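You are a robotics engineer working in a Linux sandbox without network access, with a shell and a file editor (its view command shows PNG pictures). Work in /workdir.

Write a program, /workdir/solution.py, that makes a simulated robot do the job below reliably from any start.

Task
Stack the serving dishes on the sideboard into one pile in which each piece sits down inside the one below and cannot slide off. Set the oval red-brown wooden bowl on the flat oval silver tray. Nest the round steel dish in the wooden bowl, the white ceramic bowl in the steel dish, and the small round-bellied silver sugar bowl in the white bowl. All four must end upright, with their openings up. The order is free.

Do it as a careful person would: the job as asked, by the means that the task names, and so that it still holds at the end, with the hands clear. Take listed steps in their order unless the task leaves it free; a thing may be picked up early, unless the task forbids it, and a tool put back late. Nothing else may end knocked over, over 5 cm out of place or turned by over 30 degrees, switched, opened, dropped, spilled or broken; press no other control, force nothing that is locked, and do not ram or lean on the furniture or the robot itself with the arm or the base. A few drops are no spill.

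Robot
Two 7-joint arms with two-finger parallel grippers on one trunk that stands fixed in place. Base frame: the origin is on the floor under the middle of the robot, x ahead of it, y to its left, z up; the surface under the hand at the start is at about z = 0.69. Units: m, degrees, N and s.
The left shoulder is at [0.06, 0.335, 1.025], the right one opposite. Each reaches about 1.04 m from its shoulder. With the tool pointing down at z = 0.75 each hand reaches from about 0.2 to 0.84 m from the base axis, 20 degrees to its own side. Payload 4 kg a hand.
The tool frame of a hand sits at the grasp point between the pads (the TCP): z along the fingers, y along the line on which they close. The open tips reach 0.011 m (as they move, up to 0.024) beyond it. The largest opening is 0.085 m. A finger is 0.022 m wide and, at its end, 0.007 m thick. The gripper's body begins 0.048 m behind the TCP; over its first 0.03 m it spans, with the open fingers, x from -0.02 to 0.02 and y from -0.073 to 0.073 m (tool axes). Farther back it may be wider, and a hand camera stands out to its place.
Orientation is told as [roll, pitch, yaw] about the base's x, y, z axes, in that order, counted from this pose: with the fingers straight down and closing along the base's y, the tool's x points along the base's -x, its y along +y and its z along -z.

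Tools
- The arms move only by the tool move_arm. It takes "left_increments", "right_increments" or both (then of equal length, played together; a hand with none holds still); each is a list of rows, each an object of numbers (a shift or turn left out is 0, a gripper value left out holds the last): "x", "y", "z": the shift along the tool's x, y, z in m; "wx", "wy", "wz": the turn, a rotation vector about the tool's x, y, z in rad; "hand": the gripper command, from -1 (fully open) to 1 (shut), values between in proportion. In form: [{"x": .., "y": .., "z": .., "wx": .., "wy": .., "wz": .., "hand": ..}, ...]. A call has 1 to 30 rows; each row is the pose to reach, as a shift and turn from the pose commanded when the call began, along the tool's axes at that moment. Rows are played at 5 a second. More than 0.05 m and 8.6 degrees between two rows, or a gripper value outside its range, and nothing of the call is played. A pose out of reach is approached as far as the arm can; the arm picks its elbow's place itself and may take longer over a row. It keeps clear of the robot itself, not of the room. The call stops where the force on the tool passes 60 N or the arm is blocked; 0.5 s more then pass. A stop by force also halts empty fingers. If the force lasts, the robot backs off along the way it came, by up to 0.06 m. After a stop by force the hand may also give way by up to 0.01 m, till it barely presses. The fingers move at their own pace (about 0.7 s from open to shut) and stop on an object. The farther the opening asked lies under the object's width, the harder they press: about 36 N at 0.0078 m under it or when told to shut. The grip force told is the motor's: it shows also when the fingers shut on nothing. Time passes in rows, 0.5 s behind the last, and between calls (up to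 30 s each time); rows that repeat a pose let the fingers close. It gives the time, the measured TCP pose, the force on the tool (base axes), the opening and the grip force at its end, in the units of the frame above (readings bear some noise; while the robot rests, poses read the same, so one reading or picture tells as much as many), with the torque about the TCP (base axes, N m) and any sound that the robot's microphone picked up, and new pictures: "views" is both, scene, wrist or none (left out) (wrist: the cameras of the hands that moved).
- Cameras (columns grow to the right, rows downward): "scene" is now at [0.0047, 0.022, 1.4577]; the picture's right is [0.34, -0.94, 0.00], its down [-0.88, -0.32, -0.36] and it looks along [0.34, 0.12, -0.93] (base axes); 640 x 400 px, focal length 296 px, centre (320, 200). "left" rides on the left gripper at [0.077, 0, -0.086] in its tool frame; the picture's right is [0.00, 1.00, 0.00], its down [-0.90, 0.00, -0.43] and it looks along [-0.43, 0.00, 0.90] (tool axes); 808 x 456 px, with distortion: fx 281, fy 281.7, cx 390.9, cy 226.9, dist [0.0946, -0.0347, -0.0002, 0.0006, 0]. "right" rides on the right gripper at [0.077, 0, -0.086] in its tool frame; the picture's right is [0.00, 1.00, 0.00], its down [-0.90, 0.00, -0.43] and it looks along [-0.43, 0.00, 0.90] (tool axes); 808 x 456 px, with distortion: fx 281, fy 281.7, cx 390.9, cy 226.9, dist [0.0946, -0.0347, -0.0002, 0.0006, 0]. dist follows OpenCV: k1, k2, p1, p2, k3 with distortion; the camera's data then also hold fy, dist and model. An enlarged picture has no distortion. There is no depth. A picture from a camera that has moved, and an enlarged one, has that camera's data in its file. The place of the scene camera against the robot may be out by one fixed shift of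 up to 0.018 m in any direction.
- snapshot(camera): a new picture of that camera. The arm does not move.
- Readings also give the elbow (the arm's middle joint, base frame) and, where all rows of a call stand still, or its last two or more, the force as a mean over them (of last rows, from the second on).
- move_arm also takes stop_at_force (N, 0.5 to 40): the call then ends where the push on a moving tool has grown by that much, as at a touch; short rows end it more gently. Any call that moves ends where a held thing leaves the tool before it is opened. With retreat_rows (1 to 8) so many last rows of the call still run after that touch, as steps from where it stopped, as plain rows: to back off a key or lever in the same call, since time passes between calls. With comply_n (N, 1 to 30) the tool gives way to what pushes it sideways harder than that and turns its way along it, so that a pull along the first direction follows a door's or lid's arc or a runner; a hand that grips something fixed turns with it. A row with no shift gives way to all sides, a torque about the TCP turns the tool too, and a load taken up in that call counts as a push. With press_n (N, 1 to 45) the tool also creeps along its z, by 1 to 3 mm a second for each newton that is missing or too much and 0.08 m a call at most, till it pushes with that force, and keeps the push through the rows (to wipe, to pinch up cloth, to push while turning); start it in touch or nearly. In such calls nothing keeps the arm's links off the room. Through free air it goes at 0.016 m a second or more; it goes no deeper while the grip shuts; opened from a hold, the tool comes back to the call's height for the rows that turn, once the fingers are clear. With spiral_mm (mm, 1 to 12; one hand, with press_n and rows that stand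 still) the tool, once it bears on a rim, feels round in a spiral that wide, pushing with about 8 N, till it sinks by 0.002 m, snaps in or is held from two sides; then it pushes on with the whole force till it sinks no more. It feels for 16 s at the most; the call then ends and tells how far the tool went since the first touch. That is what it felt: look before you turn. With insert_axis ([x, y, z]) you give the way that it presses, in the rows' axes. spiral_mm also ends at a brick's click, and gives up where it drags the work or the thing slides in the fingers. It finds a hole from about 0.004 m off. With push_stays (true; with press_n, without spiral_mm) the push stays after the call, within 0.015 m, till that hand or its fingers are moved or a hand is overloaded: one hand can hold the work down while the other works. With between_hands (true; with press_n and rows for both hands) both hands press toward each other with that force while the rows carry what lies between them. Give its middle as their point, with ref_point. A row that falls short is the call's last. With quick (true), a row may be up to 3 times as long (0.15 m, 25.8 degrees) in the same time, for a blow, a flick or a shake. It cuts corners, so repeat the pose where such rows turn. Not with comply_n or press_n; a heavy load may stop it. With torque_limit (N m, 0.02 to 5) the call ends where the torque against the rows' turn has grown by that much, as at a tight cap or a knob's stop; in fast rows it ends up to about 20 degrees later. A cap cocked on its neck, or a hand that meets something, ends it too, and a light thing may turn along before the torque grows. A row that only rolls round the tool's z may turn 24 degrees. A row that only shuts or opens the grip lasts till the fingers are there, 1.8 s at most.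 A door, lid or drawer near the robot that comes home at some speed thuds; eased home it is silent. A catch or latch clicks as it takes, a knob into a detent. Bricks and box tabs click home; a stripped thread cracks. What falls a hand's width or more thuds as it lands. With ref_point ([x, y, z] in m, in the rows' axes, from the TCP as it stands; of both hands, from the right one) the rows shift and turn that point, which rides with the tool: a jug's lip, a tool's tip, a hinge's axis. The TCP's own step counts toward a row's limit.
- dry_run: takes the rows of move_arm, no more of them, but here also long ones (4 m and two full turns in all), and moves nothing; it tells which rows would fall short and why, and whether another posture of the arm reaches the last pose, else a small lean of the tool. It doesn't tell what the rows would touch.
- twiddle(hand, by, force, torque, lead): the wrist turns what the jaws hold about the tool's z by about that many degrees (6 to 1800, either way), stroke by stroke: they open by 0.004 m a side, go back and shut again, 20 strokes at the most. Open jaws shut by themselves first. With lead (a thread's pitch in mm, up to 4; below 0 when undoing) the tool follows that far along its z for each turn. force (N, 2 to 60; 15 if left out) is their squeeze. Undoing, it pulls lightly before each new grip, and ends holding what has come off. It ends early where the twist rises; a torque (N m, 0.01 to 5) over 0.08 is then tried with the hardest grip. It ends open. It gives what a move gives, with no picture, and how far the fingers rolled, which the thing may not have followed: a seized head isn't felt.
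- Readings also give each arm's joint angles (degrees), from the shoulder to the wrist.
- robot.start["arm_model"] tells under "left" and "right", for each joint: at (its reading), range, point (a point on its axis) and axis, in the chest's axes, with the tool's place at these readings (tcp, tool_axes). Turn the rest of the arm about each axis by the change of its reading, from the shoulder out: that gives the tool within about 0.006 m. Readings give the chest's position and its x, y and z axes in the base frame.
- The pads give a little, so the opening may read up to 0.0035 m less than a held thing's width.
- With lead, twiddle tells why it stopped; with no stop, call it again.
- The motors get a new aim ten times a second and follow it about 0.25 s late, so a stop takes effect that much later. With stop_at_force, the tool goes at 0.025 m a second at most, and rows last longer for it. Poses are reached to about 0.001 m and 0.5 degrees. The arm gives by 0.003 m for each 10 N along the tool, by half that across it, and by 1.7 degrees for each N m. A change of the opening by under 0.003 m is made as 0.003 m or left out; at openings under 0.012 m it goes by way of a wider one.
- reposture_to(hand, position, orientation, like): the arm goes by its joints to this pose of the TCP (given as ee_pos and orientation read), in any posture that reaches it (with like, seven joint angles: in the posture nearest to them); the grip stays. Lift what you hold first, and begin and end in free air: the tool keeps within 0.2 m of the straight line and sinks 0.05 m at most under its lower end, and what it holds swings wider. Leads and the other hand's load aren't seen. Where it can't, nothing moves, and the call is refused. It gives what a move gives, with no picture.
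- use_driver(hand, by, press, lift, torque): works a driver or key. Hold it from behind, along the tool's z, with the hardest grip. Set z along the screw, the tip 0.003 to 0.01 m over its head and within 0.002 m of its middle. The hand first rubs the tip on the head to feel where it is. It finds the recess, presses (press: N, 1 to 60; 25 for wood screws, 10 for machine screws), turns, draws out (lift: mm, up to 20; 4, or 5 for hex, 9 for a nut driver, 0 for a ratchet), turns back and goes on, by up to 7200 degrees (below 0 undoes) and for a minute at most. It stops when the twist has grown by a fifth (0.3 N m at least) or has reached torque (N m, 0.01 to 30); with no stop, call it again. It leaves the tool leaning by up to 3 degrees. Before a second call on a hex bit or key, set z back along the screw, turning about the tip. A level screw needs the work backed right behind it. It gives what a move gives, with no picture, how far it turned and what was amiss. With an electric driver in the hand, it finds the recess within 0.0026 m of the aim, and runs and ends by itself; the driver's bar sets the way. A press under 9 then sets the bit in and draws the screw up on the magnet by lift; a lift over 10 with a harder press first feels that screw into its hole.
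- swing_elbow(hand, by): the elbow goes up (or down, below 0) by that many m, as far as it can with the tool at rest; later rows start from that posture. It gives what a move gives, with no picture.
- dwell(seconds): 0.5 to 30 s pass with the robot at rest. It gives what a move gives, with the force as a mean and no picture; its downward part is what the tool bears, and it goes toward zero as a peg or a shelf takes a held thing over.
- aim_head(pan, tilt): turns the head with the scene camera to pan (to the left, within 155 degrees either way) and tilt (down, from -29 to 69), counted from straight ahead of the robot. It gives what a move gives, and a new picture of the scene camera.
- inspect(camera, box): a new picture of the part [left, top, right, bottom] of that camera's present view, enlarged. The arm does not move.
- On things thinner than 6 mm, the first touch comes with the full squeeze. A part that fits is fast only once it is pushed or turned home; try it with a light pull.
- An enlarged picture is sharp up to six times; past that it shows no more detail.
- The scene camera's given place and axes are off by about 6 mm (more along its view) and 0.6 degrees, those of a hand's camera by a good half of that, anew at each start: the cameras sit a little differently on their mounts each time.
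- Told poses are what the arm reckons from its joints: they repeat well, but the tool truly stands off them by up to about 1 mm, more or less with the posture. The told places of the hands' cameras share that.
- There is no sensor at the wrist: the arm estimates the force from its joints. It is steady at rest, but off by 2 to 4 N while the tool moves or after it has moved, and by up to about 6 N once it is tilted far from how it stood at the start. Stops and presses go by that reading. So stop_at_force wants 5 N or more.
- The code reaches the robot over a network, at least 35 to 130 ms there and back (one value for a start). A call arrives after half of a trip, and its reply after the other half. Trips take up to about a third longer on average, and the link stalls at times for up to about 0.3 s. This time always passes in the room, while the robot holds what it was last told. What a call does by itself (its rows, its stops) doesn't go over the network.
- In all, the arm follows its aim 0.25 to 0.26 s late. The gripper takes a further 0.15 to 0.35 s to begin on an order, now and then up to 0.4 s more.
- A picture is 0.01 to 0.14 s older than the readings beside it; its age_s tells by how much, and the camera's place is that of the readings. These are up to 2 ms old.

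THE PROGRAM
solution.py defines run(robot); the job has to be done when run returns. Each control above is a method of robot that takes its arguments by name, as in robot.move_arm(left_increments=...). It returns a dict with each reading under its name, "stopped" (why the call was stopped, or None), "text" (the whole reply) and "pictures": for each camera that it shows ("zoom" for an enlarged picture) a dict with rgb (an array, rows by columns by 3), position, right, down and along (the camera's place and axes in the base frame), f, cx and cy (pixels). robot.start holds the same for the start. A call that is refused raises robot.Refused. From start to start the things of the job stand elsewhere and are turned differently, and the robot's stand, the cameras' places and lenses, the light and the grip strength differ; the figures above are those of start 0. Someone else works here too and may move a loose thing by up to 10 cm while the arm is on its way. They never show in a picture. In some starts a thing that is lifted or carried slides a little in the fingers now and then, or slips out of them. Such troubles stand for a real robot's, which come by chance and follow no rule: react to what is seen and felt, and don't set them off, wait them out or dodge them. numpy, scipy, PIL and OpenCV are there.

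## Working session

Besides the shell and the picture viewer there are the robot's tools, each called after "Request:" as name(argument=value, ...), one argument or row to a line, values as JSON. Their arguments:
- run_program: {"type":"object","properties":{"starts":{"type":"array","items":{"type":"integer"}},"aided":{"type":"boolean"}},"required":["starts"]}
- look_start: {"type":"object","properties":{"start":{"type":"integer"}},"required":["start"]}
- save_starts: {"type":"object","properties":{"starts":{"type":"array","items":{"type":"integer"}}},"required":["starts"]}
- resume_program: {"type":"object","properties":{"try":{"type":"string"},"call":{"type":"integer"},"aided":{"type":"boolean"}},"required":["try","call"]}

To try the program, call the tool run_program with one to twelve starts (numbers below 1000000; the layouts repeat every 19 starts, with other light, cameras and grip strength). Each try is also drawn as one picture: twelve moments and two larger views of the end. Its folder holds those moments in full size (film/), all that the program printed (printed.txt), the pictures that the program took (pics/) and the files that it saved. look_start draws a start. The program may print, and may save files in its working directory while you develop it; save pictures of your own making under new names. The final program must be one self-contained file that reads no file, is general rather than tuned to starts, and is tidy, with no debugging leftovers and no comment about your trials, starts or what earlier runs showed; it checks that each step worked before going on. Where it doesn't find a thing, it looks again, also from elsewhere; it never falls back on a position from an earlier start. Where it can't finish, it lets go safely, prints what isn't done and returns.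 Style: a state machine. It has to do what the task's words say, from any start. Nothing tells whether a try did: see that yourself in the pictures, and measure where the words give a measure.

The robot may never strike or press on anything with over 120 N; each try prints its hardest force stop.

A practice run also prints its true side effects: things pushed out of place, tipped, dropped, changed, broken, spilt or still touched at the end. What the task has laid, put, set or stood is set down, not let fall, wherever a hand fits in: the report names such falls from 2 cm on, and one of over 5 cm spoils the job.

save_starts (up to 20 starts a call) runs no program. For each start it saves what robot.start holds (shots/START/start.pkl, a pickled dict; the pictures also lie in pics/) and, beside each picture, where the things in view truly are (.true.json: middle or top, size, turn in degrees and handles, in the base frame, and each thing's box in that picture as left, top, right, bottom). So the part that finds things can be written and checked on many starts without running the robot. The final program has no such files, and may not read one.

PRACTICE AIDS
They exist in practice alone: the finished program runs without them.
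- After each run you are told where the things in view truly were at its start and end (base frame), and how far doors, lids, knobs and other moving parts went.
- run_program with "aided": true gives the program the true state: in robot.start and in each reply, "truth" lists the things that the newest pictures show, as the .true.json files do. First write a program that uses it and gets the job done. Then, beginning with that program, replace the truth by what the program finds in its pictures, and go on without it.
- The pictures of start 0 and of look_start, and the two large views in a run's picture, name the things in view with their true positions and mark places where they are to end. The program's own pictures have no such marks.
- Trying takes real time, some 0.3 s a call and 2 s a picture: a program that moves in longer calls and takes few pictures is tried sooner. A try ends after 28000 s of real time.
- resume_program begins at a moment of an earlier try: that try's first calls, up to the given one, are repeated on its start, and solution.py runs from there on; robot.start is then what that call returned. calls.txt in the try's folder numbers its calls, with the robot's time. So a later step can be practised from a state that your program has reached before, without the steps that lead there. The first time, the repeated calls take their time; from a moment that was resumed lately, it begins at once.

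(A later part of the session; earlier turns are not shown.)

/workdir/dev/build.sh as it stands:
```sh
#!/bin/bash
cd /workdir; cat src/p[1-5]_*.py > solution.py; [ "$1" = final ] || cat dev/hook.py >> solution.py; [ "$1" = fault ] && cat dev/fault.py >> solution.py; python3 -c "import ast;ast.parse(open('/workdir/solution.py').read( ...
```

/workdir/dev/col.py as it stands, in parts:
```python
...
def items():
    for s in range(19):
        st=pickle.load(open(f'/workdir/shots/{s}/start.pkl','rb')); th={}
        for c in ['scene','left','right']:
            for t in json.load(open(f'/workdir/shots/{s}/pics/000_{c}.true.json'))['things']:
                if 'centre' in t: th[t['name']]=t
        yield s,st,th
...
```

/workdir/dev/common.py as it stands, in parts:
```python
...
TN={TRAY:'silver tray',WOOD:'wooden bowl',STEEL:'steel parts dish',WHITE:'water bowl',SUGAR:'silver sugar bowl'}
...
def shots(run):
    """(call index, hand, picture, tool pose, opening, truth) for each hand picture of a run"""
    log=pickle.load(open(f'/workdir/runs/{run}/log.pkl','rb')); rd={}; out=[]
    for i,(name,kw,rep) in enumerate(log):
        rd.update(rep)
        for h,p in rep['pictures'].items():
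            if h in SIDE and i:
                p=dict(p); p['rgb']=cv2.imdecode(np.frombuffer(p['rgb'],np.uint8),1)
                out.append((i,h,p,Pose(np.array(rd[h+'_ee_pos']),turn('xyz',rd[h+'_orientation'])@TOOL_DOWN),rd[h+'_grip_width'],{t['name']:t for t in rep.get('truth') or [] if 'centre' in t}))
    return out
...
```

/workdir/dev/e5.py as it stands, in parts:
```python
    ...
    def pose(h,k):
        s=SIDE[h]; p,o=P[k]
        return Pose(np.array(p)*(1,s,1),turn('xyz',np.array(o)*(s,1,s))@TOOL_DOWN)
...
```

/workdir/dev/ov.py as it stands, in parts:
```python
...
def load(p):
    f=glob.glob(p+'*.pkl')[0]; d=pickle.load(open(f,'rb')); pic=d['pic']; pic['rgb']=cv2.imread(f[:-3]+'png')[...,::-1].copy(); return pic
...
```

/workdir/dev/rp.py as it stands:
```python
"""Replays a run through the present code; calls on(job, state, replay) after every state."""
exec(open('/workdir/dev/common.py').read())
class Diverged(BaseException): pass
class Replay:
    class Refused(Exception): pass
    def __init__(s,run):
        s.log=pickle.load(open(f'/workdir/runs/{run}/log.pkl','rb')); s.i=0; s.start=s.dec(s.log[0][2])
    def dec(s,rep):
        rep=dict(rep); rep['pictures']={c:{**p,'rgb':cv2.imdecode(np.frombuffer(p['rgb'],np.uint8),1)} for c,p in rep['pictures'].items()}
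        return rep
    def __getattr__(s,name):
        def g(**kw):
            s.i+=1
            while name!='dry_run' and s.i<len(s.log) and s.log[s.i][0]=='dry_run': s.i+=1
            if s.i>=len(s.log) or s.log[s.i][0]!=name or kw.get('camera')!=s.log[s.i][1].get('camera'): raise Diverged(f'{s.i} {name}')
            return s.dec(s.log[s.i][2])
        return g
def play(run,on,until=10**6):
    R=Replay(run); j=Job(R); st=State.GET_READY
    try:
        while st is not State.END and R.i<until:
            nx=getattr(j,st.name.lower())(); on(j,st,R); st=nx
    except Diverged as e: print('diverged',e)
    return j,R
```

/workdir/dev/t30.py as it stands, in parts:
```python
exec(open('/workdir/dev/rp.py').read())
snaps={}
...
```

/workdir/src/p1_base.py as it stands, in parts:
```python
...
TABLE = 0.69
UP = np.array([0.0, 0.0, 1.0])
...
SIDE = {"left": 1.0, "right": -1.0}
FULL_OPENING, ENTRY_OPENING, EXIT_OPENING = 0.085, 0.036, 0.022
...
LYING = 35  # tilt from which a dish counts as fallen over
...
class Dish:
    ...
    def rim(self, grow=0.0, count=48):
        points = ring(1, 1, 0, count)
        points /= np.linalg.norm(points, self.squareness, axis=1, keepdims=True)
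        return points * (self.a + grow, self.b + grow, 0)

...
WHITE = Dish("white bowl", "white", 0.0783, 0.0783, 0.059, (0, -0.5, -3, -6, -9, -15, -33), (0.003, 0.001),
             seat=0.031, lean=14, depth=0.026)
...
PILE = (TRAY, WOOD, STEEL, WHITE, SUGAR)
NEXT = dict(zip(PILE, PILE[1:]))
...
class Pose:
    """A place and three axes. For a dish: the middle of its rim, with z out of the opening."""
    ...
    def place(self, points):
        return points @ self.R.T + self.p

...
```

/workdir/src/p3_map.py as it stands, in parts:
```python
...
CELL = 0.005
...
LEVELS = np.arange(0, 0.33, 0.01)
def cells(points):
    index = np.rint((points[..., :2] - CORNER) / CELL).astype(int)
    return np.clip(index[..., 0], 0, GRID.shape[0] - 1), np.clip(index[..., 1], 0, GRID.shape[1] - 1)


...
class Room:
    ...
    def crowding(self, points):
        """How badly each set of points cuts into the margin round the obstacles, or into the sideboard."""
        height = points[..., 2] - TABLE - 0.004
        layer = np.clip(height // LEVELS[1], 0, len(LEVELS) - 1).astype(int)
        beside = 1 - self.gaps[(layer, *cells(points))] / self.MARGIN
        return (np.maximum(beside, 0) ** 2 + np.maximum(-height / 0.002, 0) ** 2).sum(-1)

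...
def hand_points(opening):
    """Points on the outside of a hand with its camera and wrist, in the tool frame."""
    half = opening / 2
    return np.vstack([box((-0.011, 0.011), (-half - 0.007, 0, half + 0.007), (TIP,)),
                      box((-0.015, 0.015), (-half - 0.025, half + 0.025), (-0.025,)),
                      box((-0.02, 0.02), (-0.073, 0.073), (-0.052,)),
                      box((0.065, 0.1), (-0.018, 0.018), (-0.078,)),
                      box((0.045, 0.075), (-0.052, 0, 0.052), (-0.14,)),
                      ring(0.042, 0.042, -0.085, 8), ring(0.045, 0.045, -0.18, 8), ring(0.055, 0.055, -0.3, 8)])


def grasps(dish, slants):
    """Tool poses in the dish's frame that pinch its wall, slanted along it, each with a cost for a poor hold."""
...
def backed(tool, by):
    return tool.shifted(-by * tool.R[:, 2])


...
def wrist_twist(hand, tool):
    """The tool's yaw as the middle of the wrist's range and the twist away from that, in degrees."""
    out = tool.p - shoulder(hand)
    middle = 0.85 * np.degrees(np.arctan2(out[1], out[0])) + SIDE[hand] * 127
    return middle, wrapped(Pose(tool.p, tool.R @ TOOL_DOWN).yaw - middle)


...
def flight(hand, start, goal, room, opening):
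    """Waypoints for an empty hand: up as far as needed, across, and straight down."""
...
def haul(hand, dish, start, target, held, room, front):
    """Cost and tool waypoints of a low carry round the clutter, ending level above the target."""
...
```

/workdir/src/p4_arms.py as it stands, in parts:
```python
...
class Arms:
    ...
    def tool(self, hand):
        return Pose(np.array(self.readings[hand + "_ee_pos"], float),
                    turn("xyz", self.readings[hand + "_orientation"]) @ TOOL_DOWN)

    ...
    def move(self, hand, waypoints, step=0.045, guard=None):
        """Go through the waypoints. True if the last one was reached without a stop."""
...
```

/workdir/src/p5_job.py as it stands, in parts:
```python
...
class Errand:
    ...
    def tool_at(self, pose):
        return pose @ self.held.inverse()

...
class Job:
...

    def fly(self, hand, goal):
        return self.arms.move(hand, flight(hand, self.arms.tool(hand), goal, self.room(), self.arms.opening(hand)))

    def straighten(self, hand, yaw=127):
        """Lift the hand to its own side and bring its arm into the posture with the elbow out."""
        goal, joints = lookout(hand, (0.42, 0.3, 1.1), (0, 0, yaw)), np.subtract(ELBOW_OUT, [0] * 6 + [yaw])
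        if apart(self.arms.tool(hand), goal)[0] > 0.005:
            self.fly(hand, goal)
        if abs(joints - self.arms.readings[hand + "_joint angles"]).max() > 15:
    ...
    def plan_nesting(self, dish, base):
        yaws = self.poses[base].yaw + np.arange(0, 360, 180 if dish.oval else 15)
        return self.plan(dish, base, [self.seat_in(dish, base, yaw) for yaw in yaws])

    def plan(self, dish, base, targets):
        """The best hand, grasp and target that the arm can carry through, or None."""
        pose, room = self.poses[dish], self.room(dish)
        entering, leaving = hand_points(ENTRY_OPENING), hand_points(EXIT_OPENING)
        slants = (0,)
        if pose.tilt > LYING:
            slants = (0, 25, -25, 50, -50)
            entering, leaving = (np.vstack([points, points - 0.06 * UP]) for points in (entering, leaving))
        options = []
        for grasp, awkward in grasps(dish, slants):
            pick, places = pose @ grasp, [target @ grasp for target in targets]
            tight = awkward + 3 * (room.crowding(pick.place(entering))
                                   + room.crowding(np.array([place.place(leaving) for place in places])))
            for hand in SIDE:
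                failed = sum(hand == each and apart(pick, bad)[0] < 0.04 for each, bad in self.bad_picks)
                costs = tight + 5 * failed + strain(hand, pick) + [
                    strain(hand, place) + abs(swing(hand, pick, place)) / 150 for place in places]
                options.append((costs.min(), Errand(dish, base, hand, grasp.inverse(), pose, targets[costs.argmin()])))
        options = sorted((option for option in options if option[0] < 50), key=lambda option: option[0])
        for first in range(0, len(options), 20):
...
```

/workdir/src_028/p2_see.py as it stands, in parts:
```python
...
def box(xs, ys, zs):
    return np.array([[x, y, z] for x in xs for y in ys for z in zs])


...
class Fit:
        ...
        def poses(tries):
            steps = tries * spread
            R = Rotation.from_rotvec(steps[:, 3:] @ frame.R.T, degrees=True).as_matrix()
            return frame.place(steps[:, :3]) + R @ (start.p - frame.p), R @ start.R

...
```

View /workdir/dev/a.png

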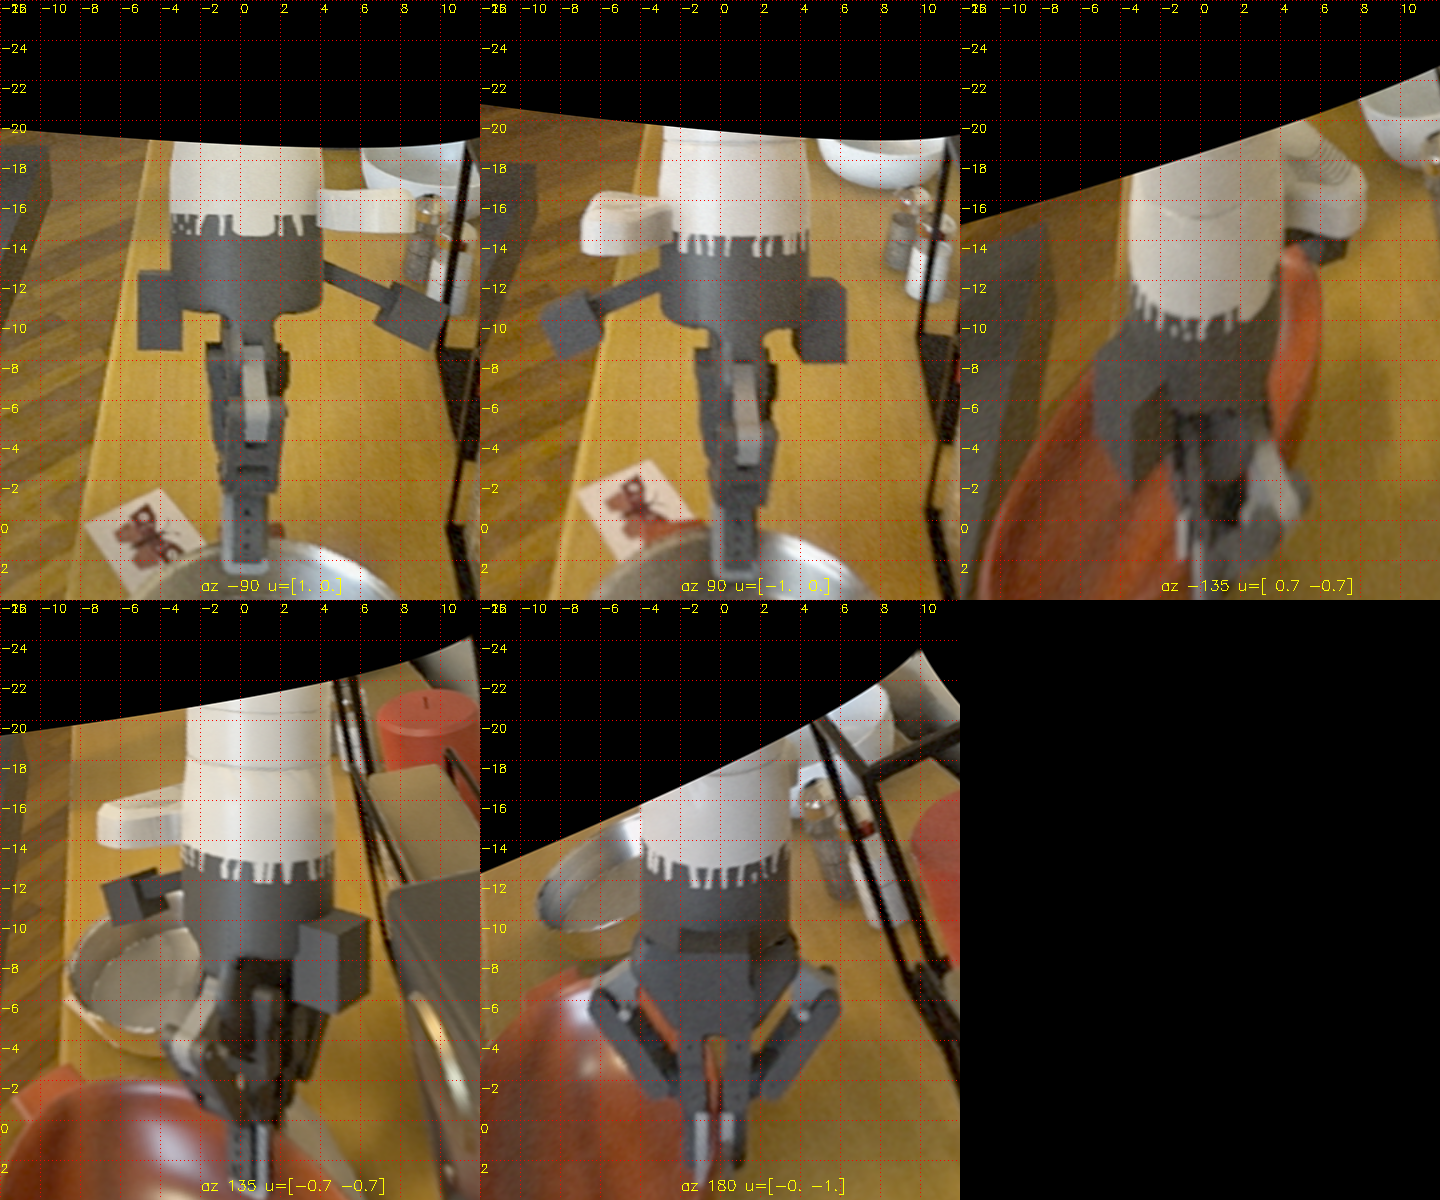

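```bash
cd /workdir && cp -r src src_030 && python3 - <<'E'
import re
p='/workdir/src/p3_map.py'; s=open(p).read()
s=s.replace("""                      box((0.065, 0.1), (-0.018, 0.018), (-0.078,)),
""","""                      box((-0.056, 0.065, 0.1), (-0.02, 0.02), (-0.08,)),
                      box((-0.056,), (-0.02, 0.02), (-0.123,)),
""")
s=s.replace('"""Points on the outside of a hand with its camera and wrist, in the tool frame."""','"""Points on the outside of a hand with its camera, its back block and its wrist, in the tool frame."""')
open(p,'w').write(s)
p='/workdir/src/p5_job.py'; s=open(p).read()
s=s.replace("""    def fly(self, hand, goal):
        return self.arms.move(hand, flight(hand, self.arms.tool(hand), goal, self.room(), self.arms.opening(hand)))
""","""    def fly(self, hand, goal):
        \"\"\"Take an empty hand over everything; where it comes down close to something, it feels its way.\"\"\"
        room, opening = self.room(), self.arms.opening(hand)
        route = flight(hand, self.arms.tool(hand), goal, room, opening)
        if room.crowding(goal.place(hand_points(opening))):
            return self.arms.move(hand, route[:-1]) and self.arms.move(hand, [goal], 0.015, guard=12)
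        return self.arms.move(hand, route)
""")
s=s.replace("""        entering, leaving = hand_points(ENTRY_OPENING), hand_points(EXIT_OPENING)
        slants = (0,)
        if pose.tilt > LYING:
            slants = (0, 25, -25, 50, -50)
            entering, leaving = (np.vstack([points, points - 0.06 * UP]) for points in (entering, leaving))
        options = []
        for grasp, awkward in grasps(dish, slants):
""","""        entering, leaving = (np.vstack([points, points - 0.06 * UP])
                             for points in map(hand_points, (ENTRY_OPENING, EXIT_OPENING)))
        options = []
        for grasp, awkward in grasps(dish, (0, 25, -25, 50, -50) if pose.tilt > LYING else (0,)):
""")
open(p,'w').write(s)
E
diff -r src src_030; nproc; ls runs | tr '\n' ' '
cd dev && cat > mkmaps.py <<'E'
import sys
src=sys.argv[2] if len(sys.argv)>2 else 'src_030'
exec(open('/workdir/dev/rp.py').read().replace("exec(open('/workdir/dev/common.py').read())","exec(open('/workdir/dev/common.py').read().replace('/workdir/src/','/workdir/%s/'))"%src))
snaps=[]
def on(j,st,R):
    if st.name=='SWEEP':
        snaps.append(dict(clutter=j.clutter.copy(),poses={TN[d]:(p.p,p.R) for d,p in j.poses.items()},front=j.front)); raise Diverged('ok')
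play(sys.argv[1],on)
pickle.dump(snaps[0],open('/workdir/data/map_%s.pkl'%sys.argv[1],'wb'))
E
ls ../runs | grep -E '^(030|028|019|018)_' | OMP_NUM_THREADS=1 xargs -P $(nproc) -n1 python3 mkmaps.py 2>&1 | sort | uniq -c; ls ../data | grep map_ | wc -l
```

```text
diff -r src/p3_map.py src_030/p3_map.py
89c89
<     """Points on the outside of a hand with its camera, its back block and its wrist, in the tool frame."""
---
>     """Points on the outside of a hand with its camera and wrist, in the tool frame."""
94,95c94
<                       box((-0.056, 0.065, 0.1), (-0.02, 0.02), (-0.08,)),
<                       box((-0.056,), (-0.02, 0.02), (-0.123,)),
---
>                       box((0.065, 0.1), (-0.018, 0.018), (-0.078,)),
diff -r src/p5_job.py src_030/p5_job.py
144,149c144
<         """Take an empty hand over everything; where it comes down close to something, it feels its way."""
<         room, opening = self.room(), self.arms.opening(hand)
<         route = flight(hand, self.arms.tool(hand), goal, room, opening)
<         if room.crowding(goal.place(hand_points(opening))):
<             return self.arms.move(hand, route[:-1]) and self.arms.move(hand, [goal], 0.015, guard=12)
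<         return self.arms.move(hand, route)
---
>         return self.arms.move(hand, flight(hand, self.arms.tool(hand), goal, self.room(), self.arms.opening(hand)))
281,282c276,280
<         entering, leaving = (np.vstack([points, points - 0.06 * UP])
<                              for points in map(hand_points, (ENTRY_OPENING, EXIT_OPENING)))
---
>         entering, leaving = hand_points(ENTRY_OPENING), hand_points(EXIT_OPENING)
>         slants = (0,)
>         if pose.tilt > LYING:
>             slants = (0, 25, -25, 50, -50)
>             entering, leaving = (np.vstack([points, points - 0.06 * UP]) for points in (entering, leaving))
284c282
<         for grasp, awkward in grasps(dish, (0, 25, -25, 50, -50) if pose.tilt > LYING else (0,)):
---
>         for grasp, awkward in grasps(dish, slants):
2
002_start0 003_start0 004_start0 005_start19 005_start20 005_start21 005_start22 005_start26 005_start27 005_start28 005_start30 005_start31 005_start32 005_start36 005_start37 006_start19 006_start26 006_start30 006_start37 007_start19 008_start19 008_start37 009_start19 009_start26 009_start30 009_start37 010_start19 010_start26 010_start37 011_start20 011_start21 011_start26 011_start37 012_start22 012_start23 012_start24 012_start25 012_start27 012_start28 013_start29 013_start30 013_start31 013_start32 013_start33 013_start34 013_start35 013_start36 013_start38 014_start31 015_start31 016_start31 017_start39 017_start40 017_start41 017_start42 017_start43 017_start44 017_start45 017_start46 017_start47 017_start48 017_start49 017_start50 018_start39 018_start41 018_start42 018_start43 018_start44 018_start45 018_start46 018_start48 019_start31 019_start42 019_start50 019_start51 019_start52 019_start53 019_start54 019_start55 020_start39 020_start40 020_start41 020_start43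 020_start44 020_start45 021_start40 022_start40 023_start41 024_start41 025_start43 026_start50 027_start45 028_start56 028_start57 028_start58 028_start59 028_start60 028_start61 028_start62 028_start63 029_start46 029_start47 029_start48 029_start49 029_start51 029_start52 030_start64 030_start65 030_start66 030_start67 030_start68 030_start69 030_start70 030_start71      32 diverged ok
32
```

```bash
cd /workdir/dev && cat > t36.py <<'E'
import sys
src=sys.argv[1]
exec(open('/workdir/dev/common.py').read().replace('/workdir/src/','/workdir/%s/'%src))
def full(o): return np.vstack([hand_points(o),box((-0.056,),(-0.02,0.02),(-0.08,-0.123))])
def gap(room,pts):
    h=pts[...,2]-TABLE-0.004; layer=np.clip(h//LEVELS[1],0,len(LEVELS)-1).astype(int)
    return min(room.gaps[(layer,*cells(pts))].min()*1000,99)
class Rb:
    start={h+k:v for h in SIDE for k,v in (('_ee_pos',[0.42,0.3*SIDE[h],1.1]),('_orientation',[0,0,127*SIDE[h]]))}
seen=set()
for f in sorted(glob.glob('/workdir/data/map_*.pkl'),reverse=True):
    k=int(f.split('start')[1][:-4])%19
    if k in seen: continue
    seen.add(k)
    s=pickle.load(open(f,'rb')); j=Job(Rb); j.clutter=s['clutter']; j.front=s['front']; j.poses={d:Pose(*s['poses'][TN[d]]) for d in PILE}
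    j.stand_by=j.straighten=lambda *a:None; j.arms.can_reach=lambda *a:True
    out=[]
    for base,d in NEXT.items():
        e=j.plan_nesting(d,base); room=j.room(d)
        pk,pl=e.tool_at(e.origin),e.tool_at(e.target); az=lambda t,p: np.degrees(np.arctan2(*(t.p-p.p)[1::-1]))
        route=haul(e.hand,d,e.origin,e.target,e.held,room,j.front)[1]
        g=[gap(room,np.array([t.place(full(o)) for t in ts])) for o,ts in ((ENTRY_OPENING,[pk,backed(pk,.06)]),(0.01,route),(EXIT_OPENING,[pl,backed(pl,.08)]))]
        out.append('%s %4.0f/%4.0f g%3.0f %3.0f %3.0f'%(e.hand[0],az(pk,e.origin),sum(wrist_twist(e.hand,pk)),*g))
        j.poses[d]=e.target
    print('%2d'%k,' | '.join(out),flush=True)
E
(OMP_NUM_THREADS=1 python3 t36.py src_030 > o1.txt &  OMP_NUM_THREADS=1 python3 t36.py src > o2.txt; wait); echo old; cat o1.txt; echo new; cat o2.txt
```

```text
old
14 r  142/-108 g 99  99  99 | r  -90/-180 g 49  25  25 | r  105/-165 g 25  25  10 | l  177/  87 g 38  45  25
13 r  130/-120 g 99  99  99 | r  -75/-165 g 29  11  25 | r  105/-165 g 15   7   5 | l  -66/  24 g 21   5  28
12 r  158/-112 g 99  99  99 | r   15/ -75 g 16  20  18 | r  105/  15 g  5  10  10 | l -141/ 129 g 35  40  31
11 r  133/-158 g 99  99  99 | r  -90/-180 g 62  36  25 | r  120/-150 g 35 -10  15 | l  114/ 204 g 44  18  30
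10 r  148/-109 g 99  99  99 | r   15/ -75 g 29  25  25 | r  135/-135 g 39  22  10 | l -156/ 114 g 15  25  32
 9 r   37/-253 g  5   5  88 | r  -90/-180 g  5  10  11 | r -135/ -45 g-10   5  14 | l  171/  81 g 29  35  22
 8 r   63/-228 g  5  20  99 | r   45/ -45 g 28   5  22 | r  105/-165 g 36   5  10 | l  162/  72 g 20  30  28
 7 r  133/-125 g 99  99  99 | r   30/ -60 g 29  16  25 | r  120/-150 g 25  14  10 | l  147/  57 g 56  20  29
 6 r  171/ -99 g 99  99  99 | r -105/-195 g 20  22  22 | r -150/ -60 g 15  25  11 | l  132/  42 g 25  31  27
 5 l -159/  99 g 99  99  99 | r  -90/-180 g 61  25  25 | r -150/ -60 g 27  32  15 | l -171/  99 g 50  50  25
 4 r  149/-109 g 99  99  99 | l  120/  30 g 21  20  20 | r -150/ -60 g 20   7  11 | l -108/ 162 g 25  20  10
 3 r  128/-121 g 99  98  99 | r  -90/-180 g 25   5  25 | r   90/   0 g 40   5  11 | l -177/  93 g 45  55  25
 2 r  139/-110 g 99  86  99 | r -105/-195 g 18  18  25 | r -150/ -60 g -5  -5  11 | l  162/  72 g 43  52  25
 1 r  149/-109 g 75  20  99 | r  -90/-180 g 25  25  25 | r  120/-150 g 33  21  10 | l -150/ 120 g 60  38  28
 0 r -166/ -89 g 99  99  99 | r  -90/-180 g 36  25  25 | r -135/ -45 g 25  35  11 | l  150/  60 g 20  35  29
18 r -167/ -89 g 99  11  99 | r  -30/-120 g 49  31  18 | r   60/-210 g 22  22  10 | l -177/  93 g 84  79  25
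17 l  180/  90 g 99  99  99 | r -120/-210 g 21  14  25 | r  135/-135 g 60  22  10 | l  144/  54 g 75  54  30
16 r -155/ -78 g 99  99  99 | r  -90/-180 g 39  25  25 | r  150/-120 g 70  70  10 | l  177/  87 g -5  20  29
15 r  129/-120 g 99  95  99 | r  -75/-165 g 11  15  25 | r  120/-150 g 39   5  10 | l  165/  75 g 69  47  26
new
14 r  142/-108 g 99  99  99 | r  -90/-180 g 48  25  25 | r  105/-165 g 25  25  10 | l  177/  87 g 38  45  25
13 r  130/-120 g 99  99  99 | r  -75/-165 g 29  11  25 | r  105/-165 g 15   7  10 | l  -66/  24 g 21  20  28
12 r  158/-112 g 99  99  99 | r   30/ -60 g 44  26  18 | r -165/ -75 g 15  20  10 | l -141/ 129 g 35  40  31
11 r  133/-158 g 99  99  99 | r  -90/-180 g 62  36  25 | r  120/-150 g 35 -10  15 | l  114/ 204 g 44  18  30
10 r  148/-109 g 99  99  99 | r   15/ -75 g 29  25  25 | r  135/-135 g 39  18  10 | l -171/  99 g 30  41  30
 9 r  176/ -94 g 94  16  99 | l   90/  -0 g 85  11  22 | r -150/ -60 g 15  20  14 | l  171/  81 g 29  35  22
 8 r   63/-228 g  5  20  99 | r   45/ -45 g 28   5  22 | r  105/-165 g 36   5  10 | l  132/  42 g 25  32  27
 7 r  133/-125 g 99  99  99 | r   30/ -60 g 29  16  25 | r  120/-150 g 25  11  10 | l  147/  57 g 56  20  29
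 6 r  171/ -99 g 99  99  99 | r -105/-195 g 20  22  22 | r -150/ -60 g 15  25  11 | l  132/  42 g 25  31  27
 5 l -159/  99 g 99  99  99 | r  -90/-180 g 61  25  25 | r -150/ -60 g 27  32  15 | l -171/  99 g 50  50  25
 4 r  149/-109 g 99  99  99 | l  120/  30 g 21  20  20 | r -150/ -60 g 20   7  11 | l  117/  27 g 60  27  31
 3 r  128/-121 g 99  98  99 | r  -90/-180 g 25   5  25 | r   90/   0 g 40   5  11 | l -177/  93 g 45  55  25
 2 r  139/-110 g 99  86  99 | r -105/-195 g 18  18  25 | r -165/ -75 g  5   5  11 | l  162/  72 g 43  52  25
 1 r  149/-109 g 75  20  99 | r  -90/-180 g 25  25  25 | r  120/-150 g 33  25  10 | l -165/ 105 g 66  50  30
 0 r -166/ -89 g 99  99  99 | r  -90/-180 g 36  25  25 | r -135/ -45 g 25  35  11 | l  135/  45 g 25  35  29
18 r -167/ -89 g 99  11  99 | r  -30/-120 g 49  32  18 | r   60/-210 g 22  22  10 | l -177/  93 g 84  79  25
17 l  180/  90 g 99  99  99 | r -120/-210 g 21  14  25 | r  135/-135 g 60  22  10 | l  144/  54 g 75  54  30
16 r -155/ -78 g 99  99  99 | r  -90/-180 g 39  25  25 | r  150/-120 g 70  70  10 | l  132/  42 g  7  20  27
15 r  129/-120 g 99  95  99 | r  -90/-180 g 39  10  25 | r  120/-150 g 35   5  10 | l  165/  75 g 69  47  26
```

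```bash
cd /workdir/dev && cat > t37.py <<'E'
exec(open('/workdir/dev/common.py').read())
class Rb:
    start={h+k:v for h in SIDE for k,v in (('_ee_pos',[0.42,0.3*SIDE[h],1.1]),('_orientation',[0,0,127*SIDE[h]]))}
s=pickle.load(open('/workdir/data/map_030_start68.pkl','rb')); j=Job(Rb); j.clutter=s['clutter']; j.front=s['front']; j.poses={d:Pose(*s['poses'][TN[d]]) for d in PILE}
j.stand_by=j.straighten=lambda *a:None; j.arms.can_reach=lambda *a:True
for base,d in list(NEXT.items())[:3]:
    e=j.plan_nesting(d,base); room=j.room(d); route=haul(e.hand,d,e.origin,e.target,e.held,room,j.front)[1]
    j.poses[d]=e.target
hp=hand_points(0.01)
im=cv2.applyColorMap((room.heights/0.33*255).astype(np.uint8),cv2.COLORMAP_JET)[40:170,60:280]
im=cv2.resize(im,None,fx=5,fy=5,interpolation=cv2.INTER_NEAREST)
def px(p): return (int(((p[1]+1)/CELL-60+.5)*5),int((p[0]/CELL-40+.5)*5))
for t in route:
    pts=t.place(hp); h=pts[...,2]-TABLE-0.004; layer=np.clip(h//LEVELS[1],0,len(LEVELS)-1).astype(int); g=room.gaps[(layer,*cells(pts))]
    if g.min()<0.008: print(t.p.round(3),hp[g.argmin()],pts[g.argmin()].round(3),g.min()); cv2.circle(im,px(pts[g.argmin()]),4,(255,0,255),-1)
    for p in (t@e.held).place(WHITE.rim()): cv2.circle(im,px(p),0,(255,255,255),-1)
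cv2.imwrite('/workdir/dev/a.png',im)
E
python3 t37.py
```

```text
[ 0.481 -0.401  0.769] [ 0.1  -0.02 -0.08] [ 0.549 -0.318  0.842] -0.01
```

View /workdir/dev/a.png

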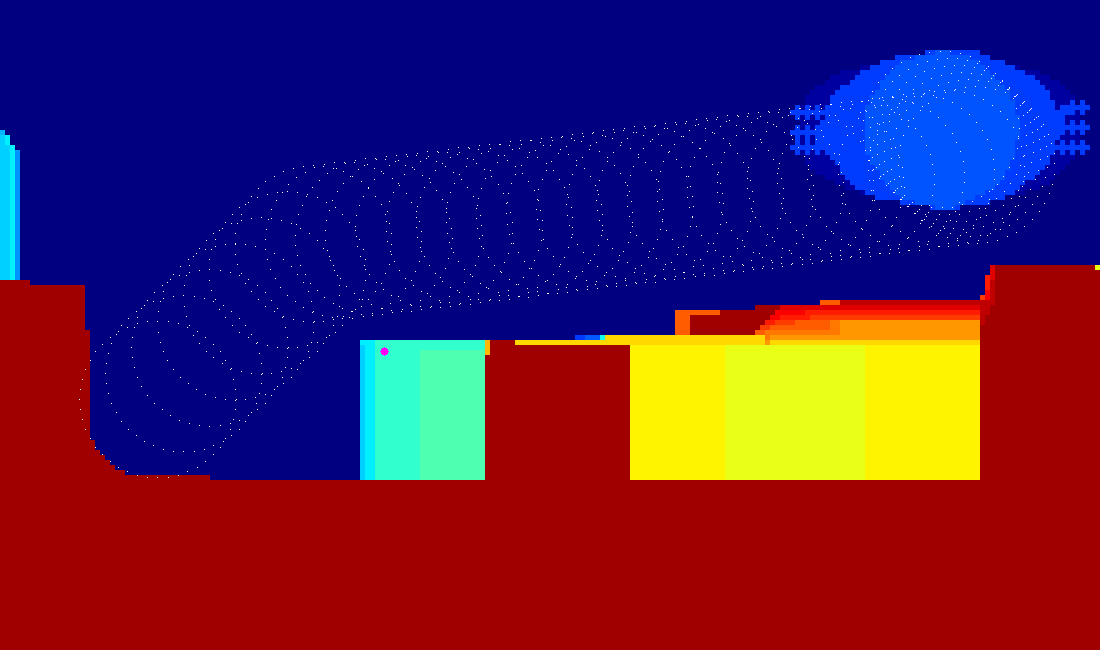

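```bash
cd /workdir && dev/build.sh && awk 'length>120' src/*.py
```

```text
1385 solution.py
```

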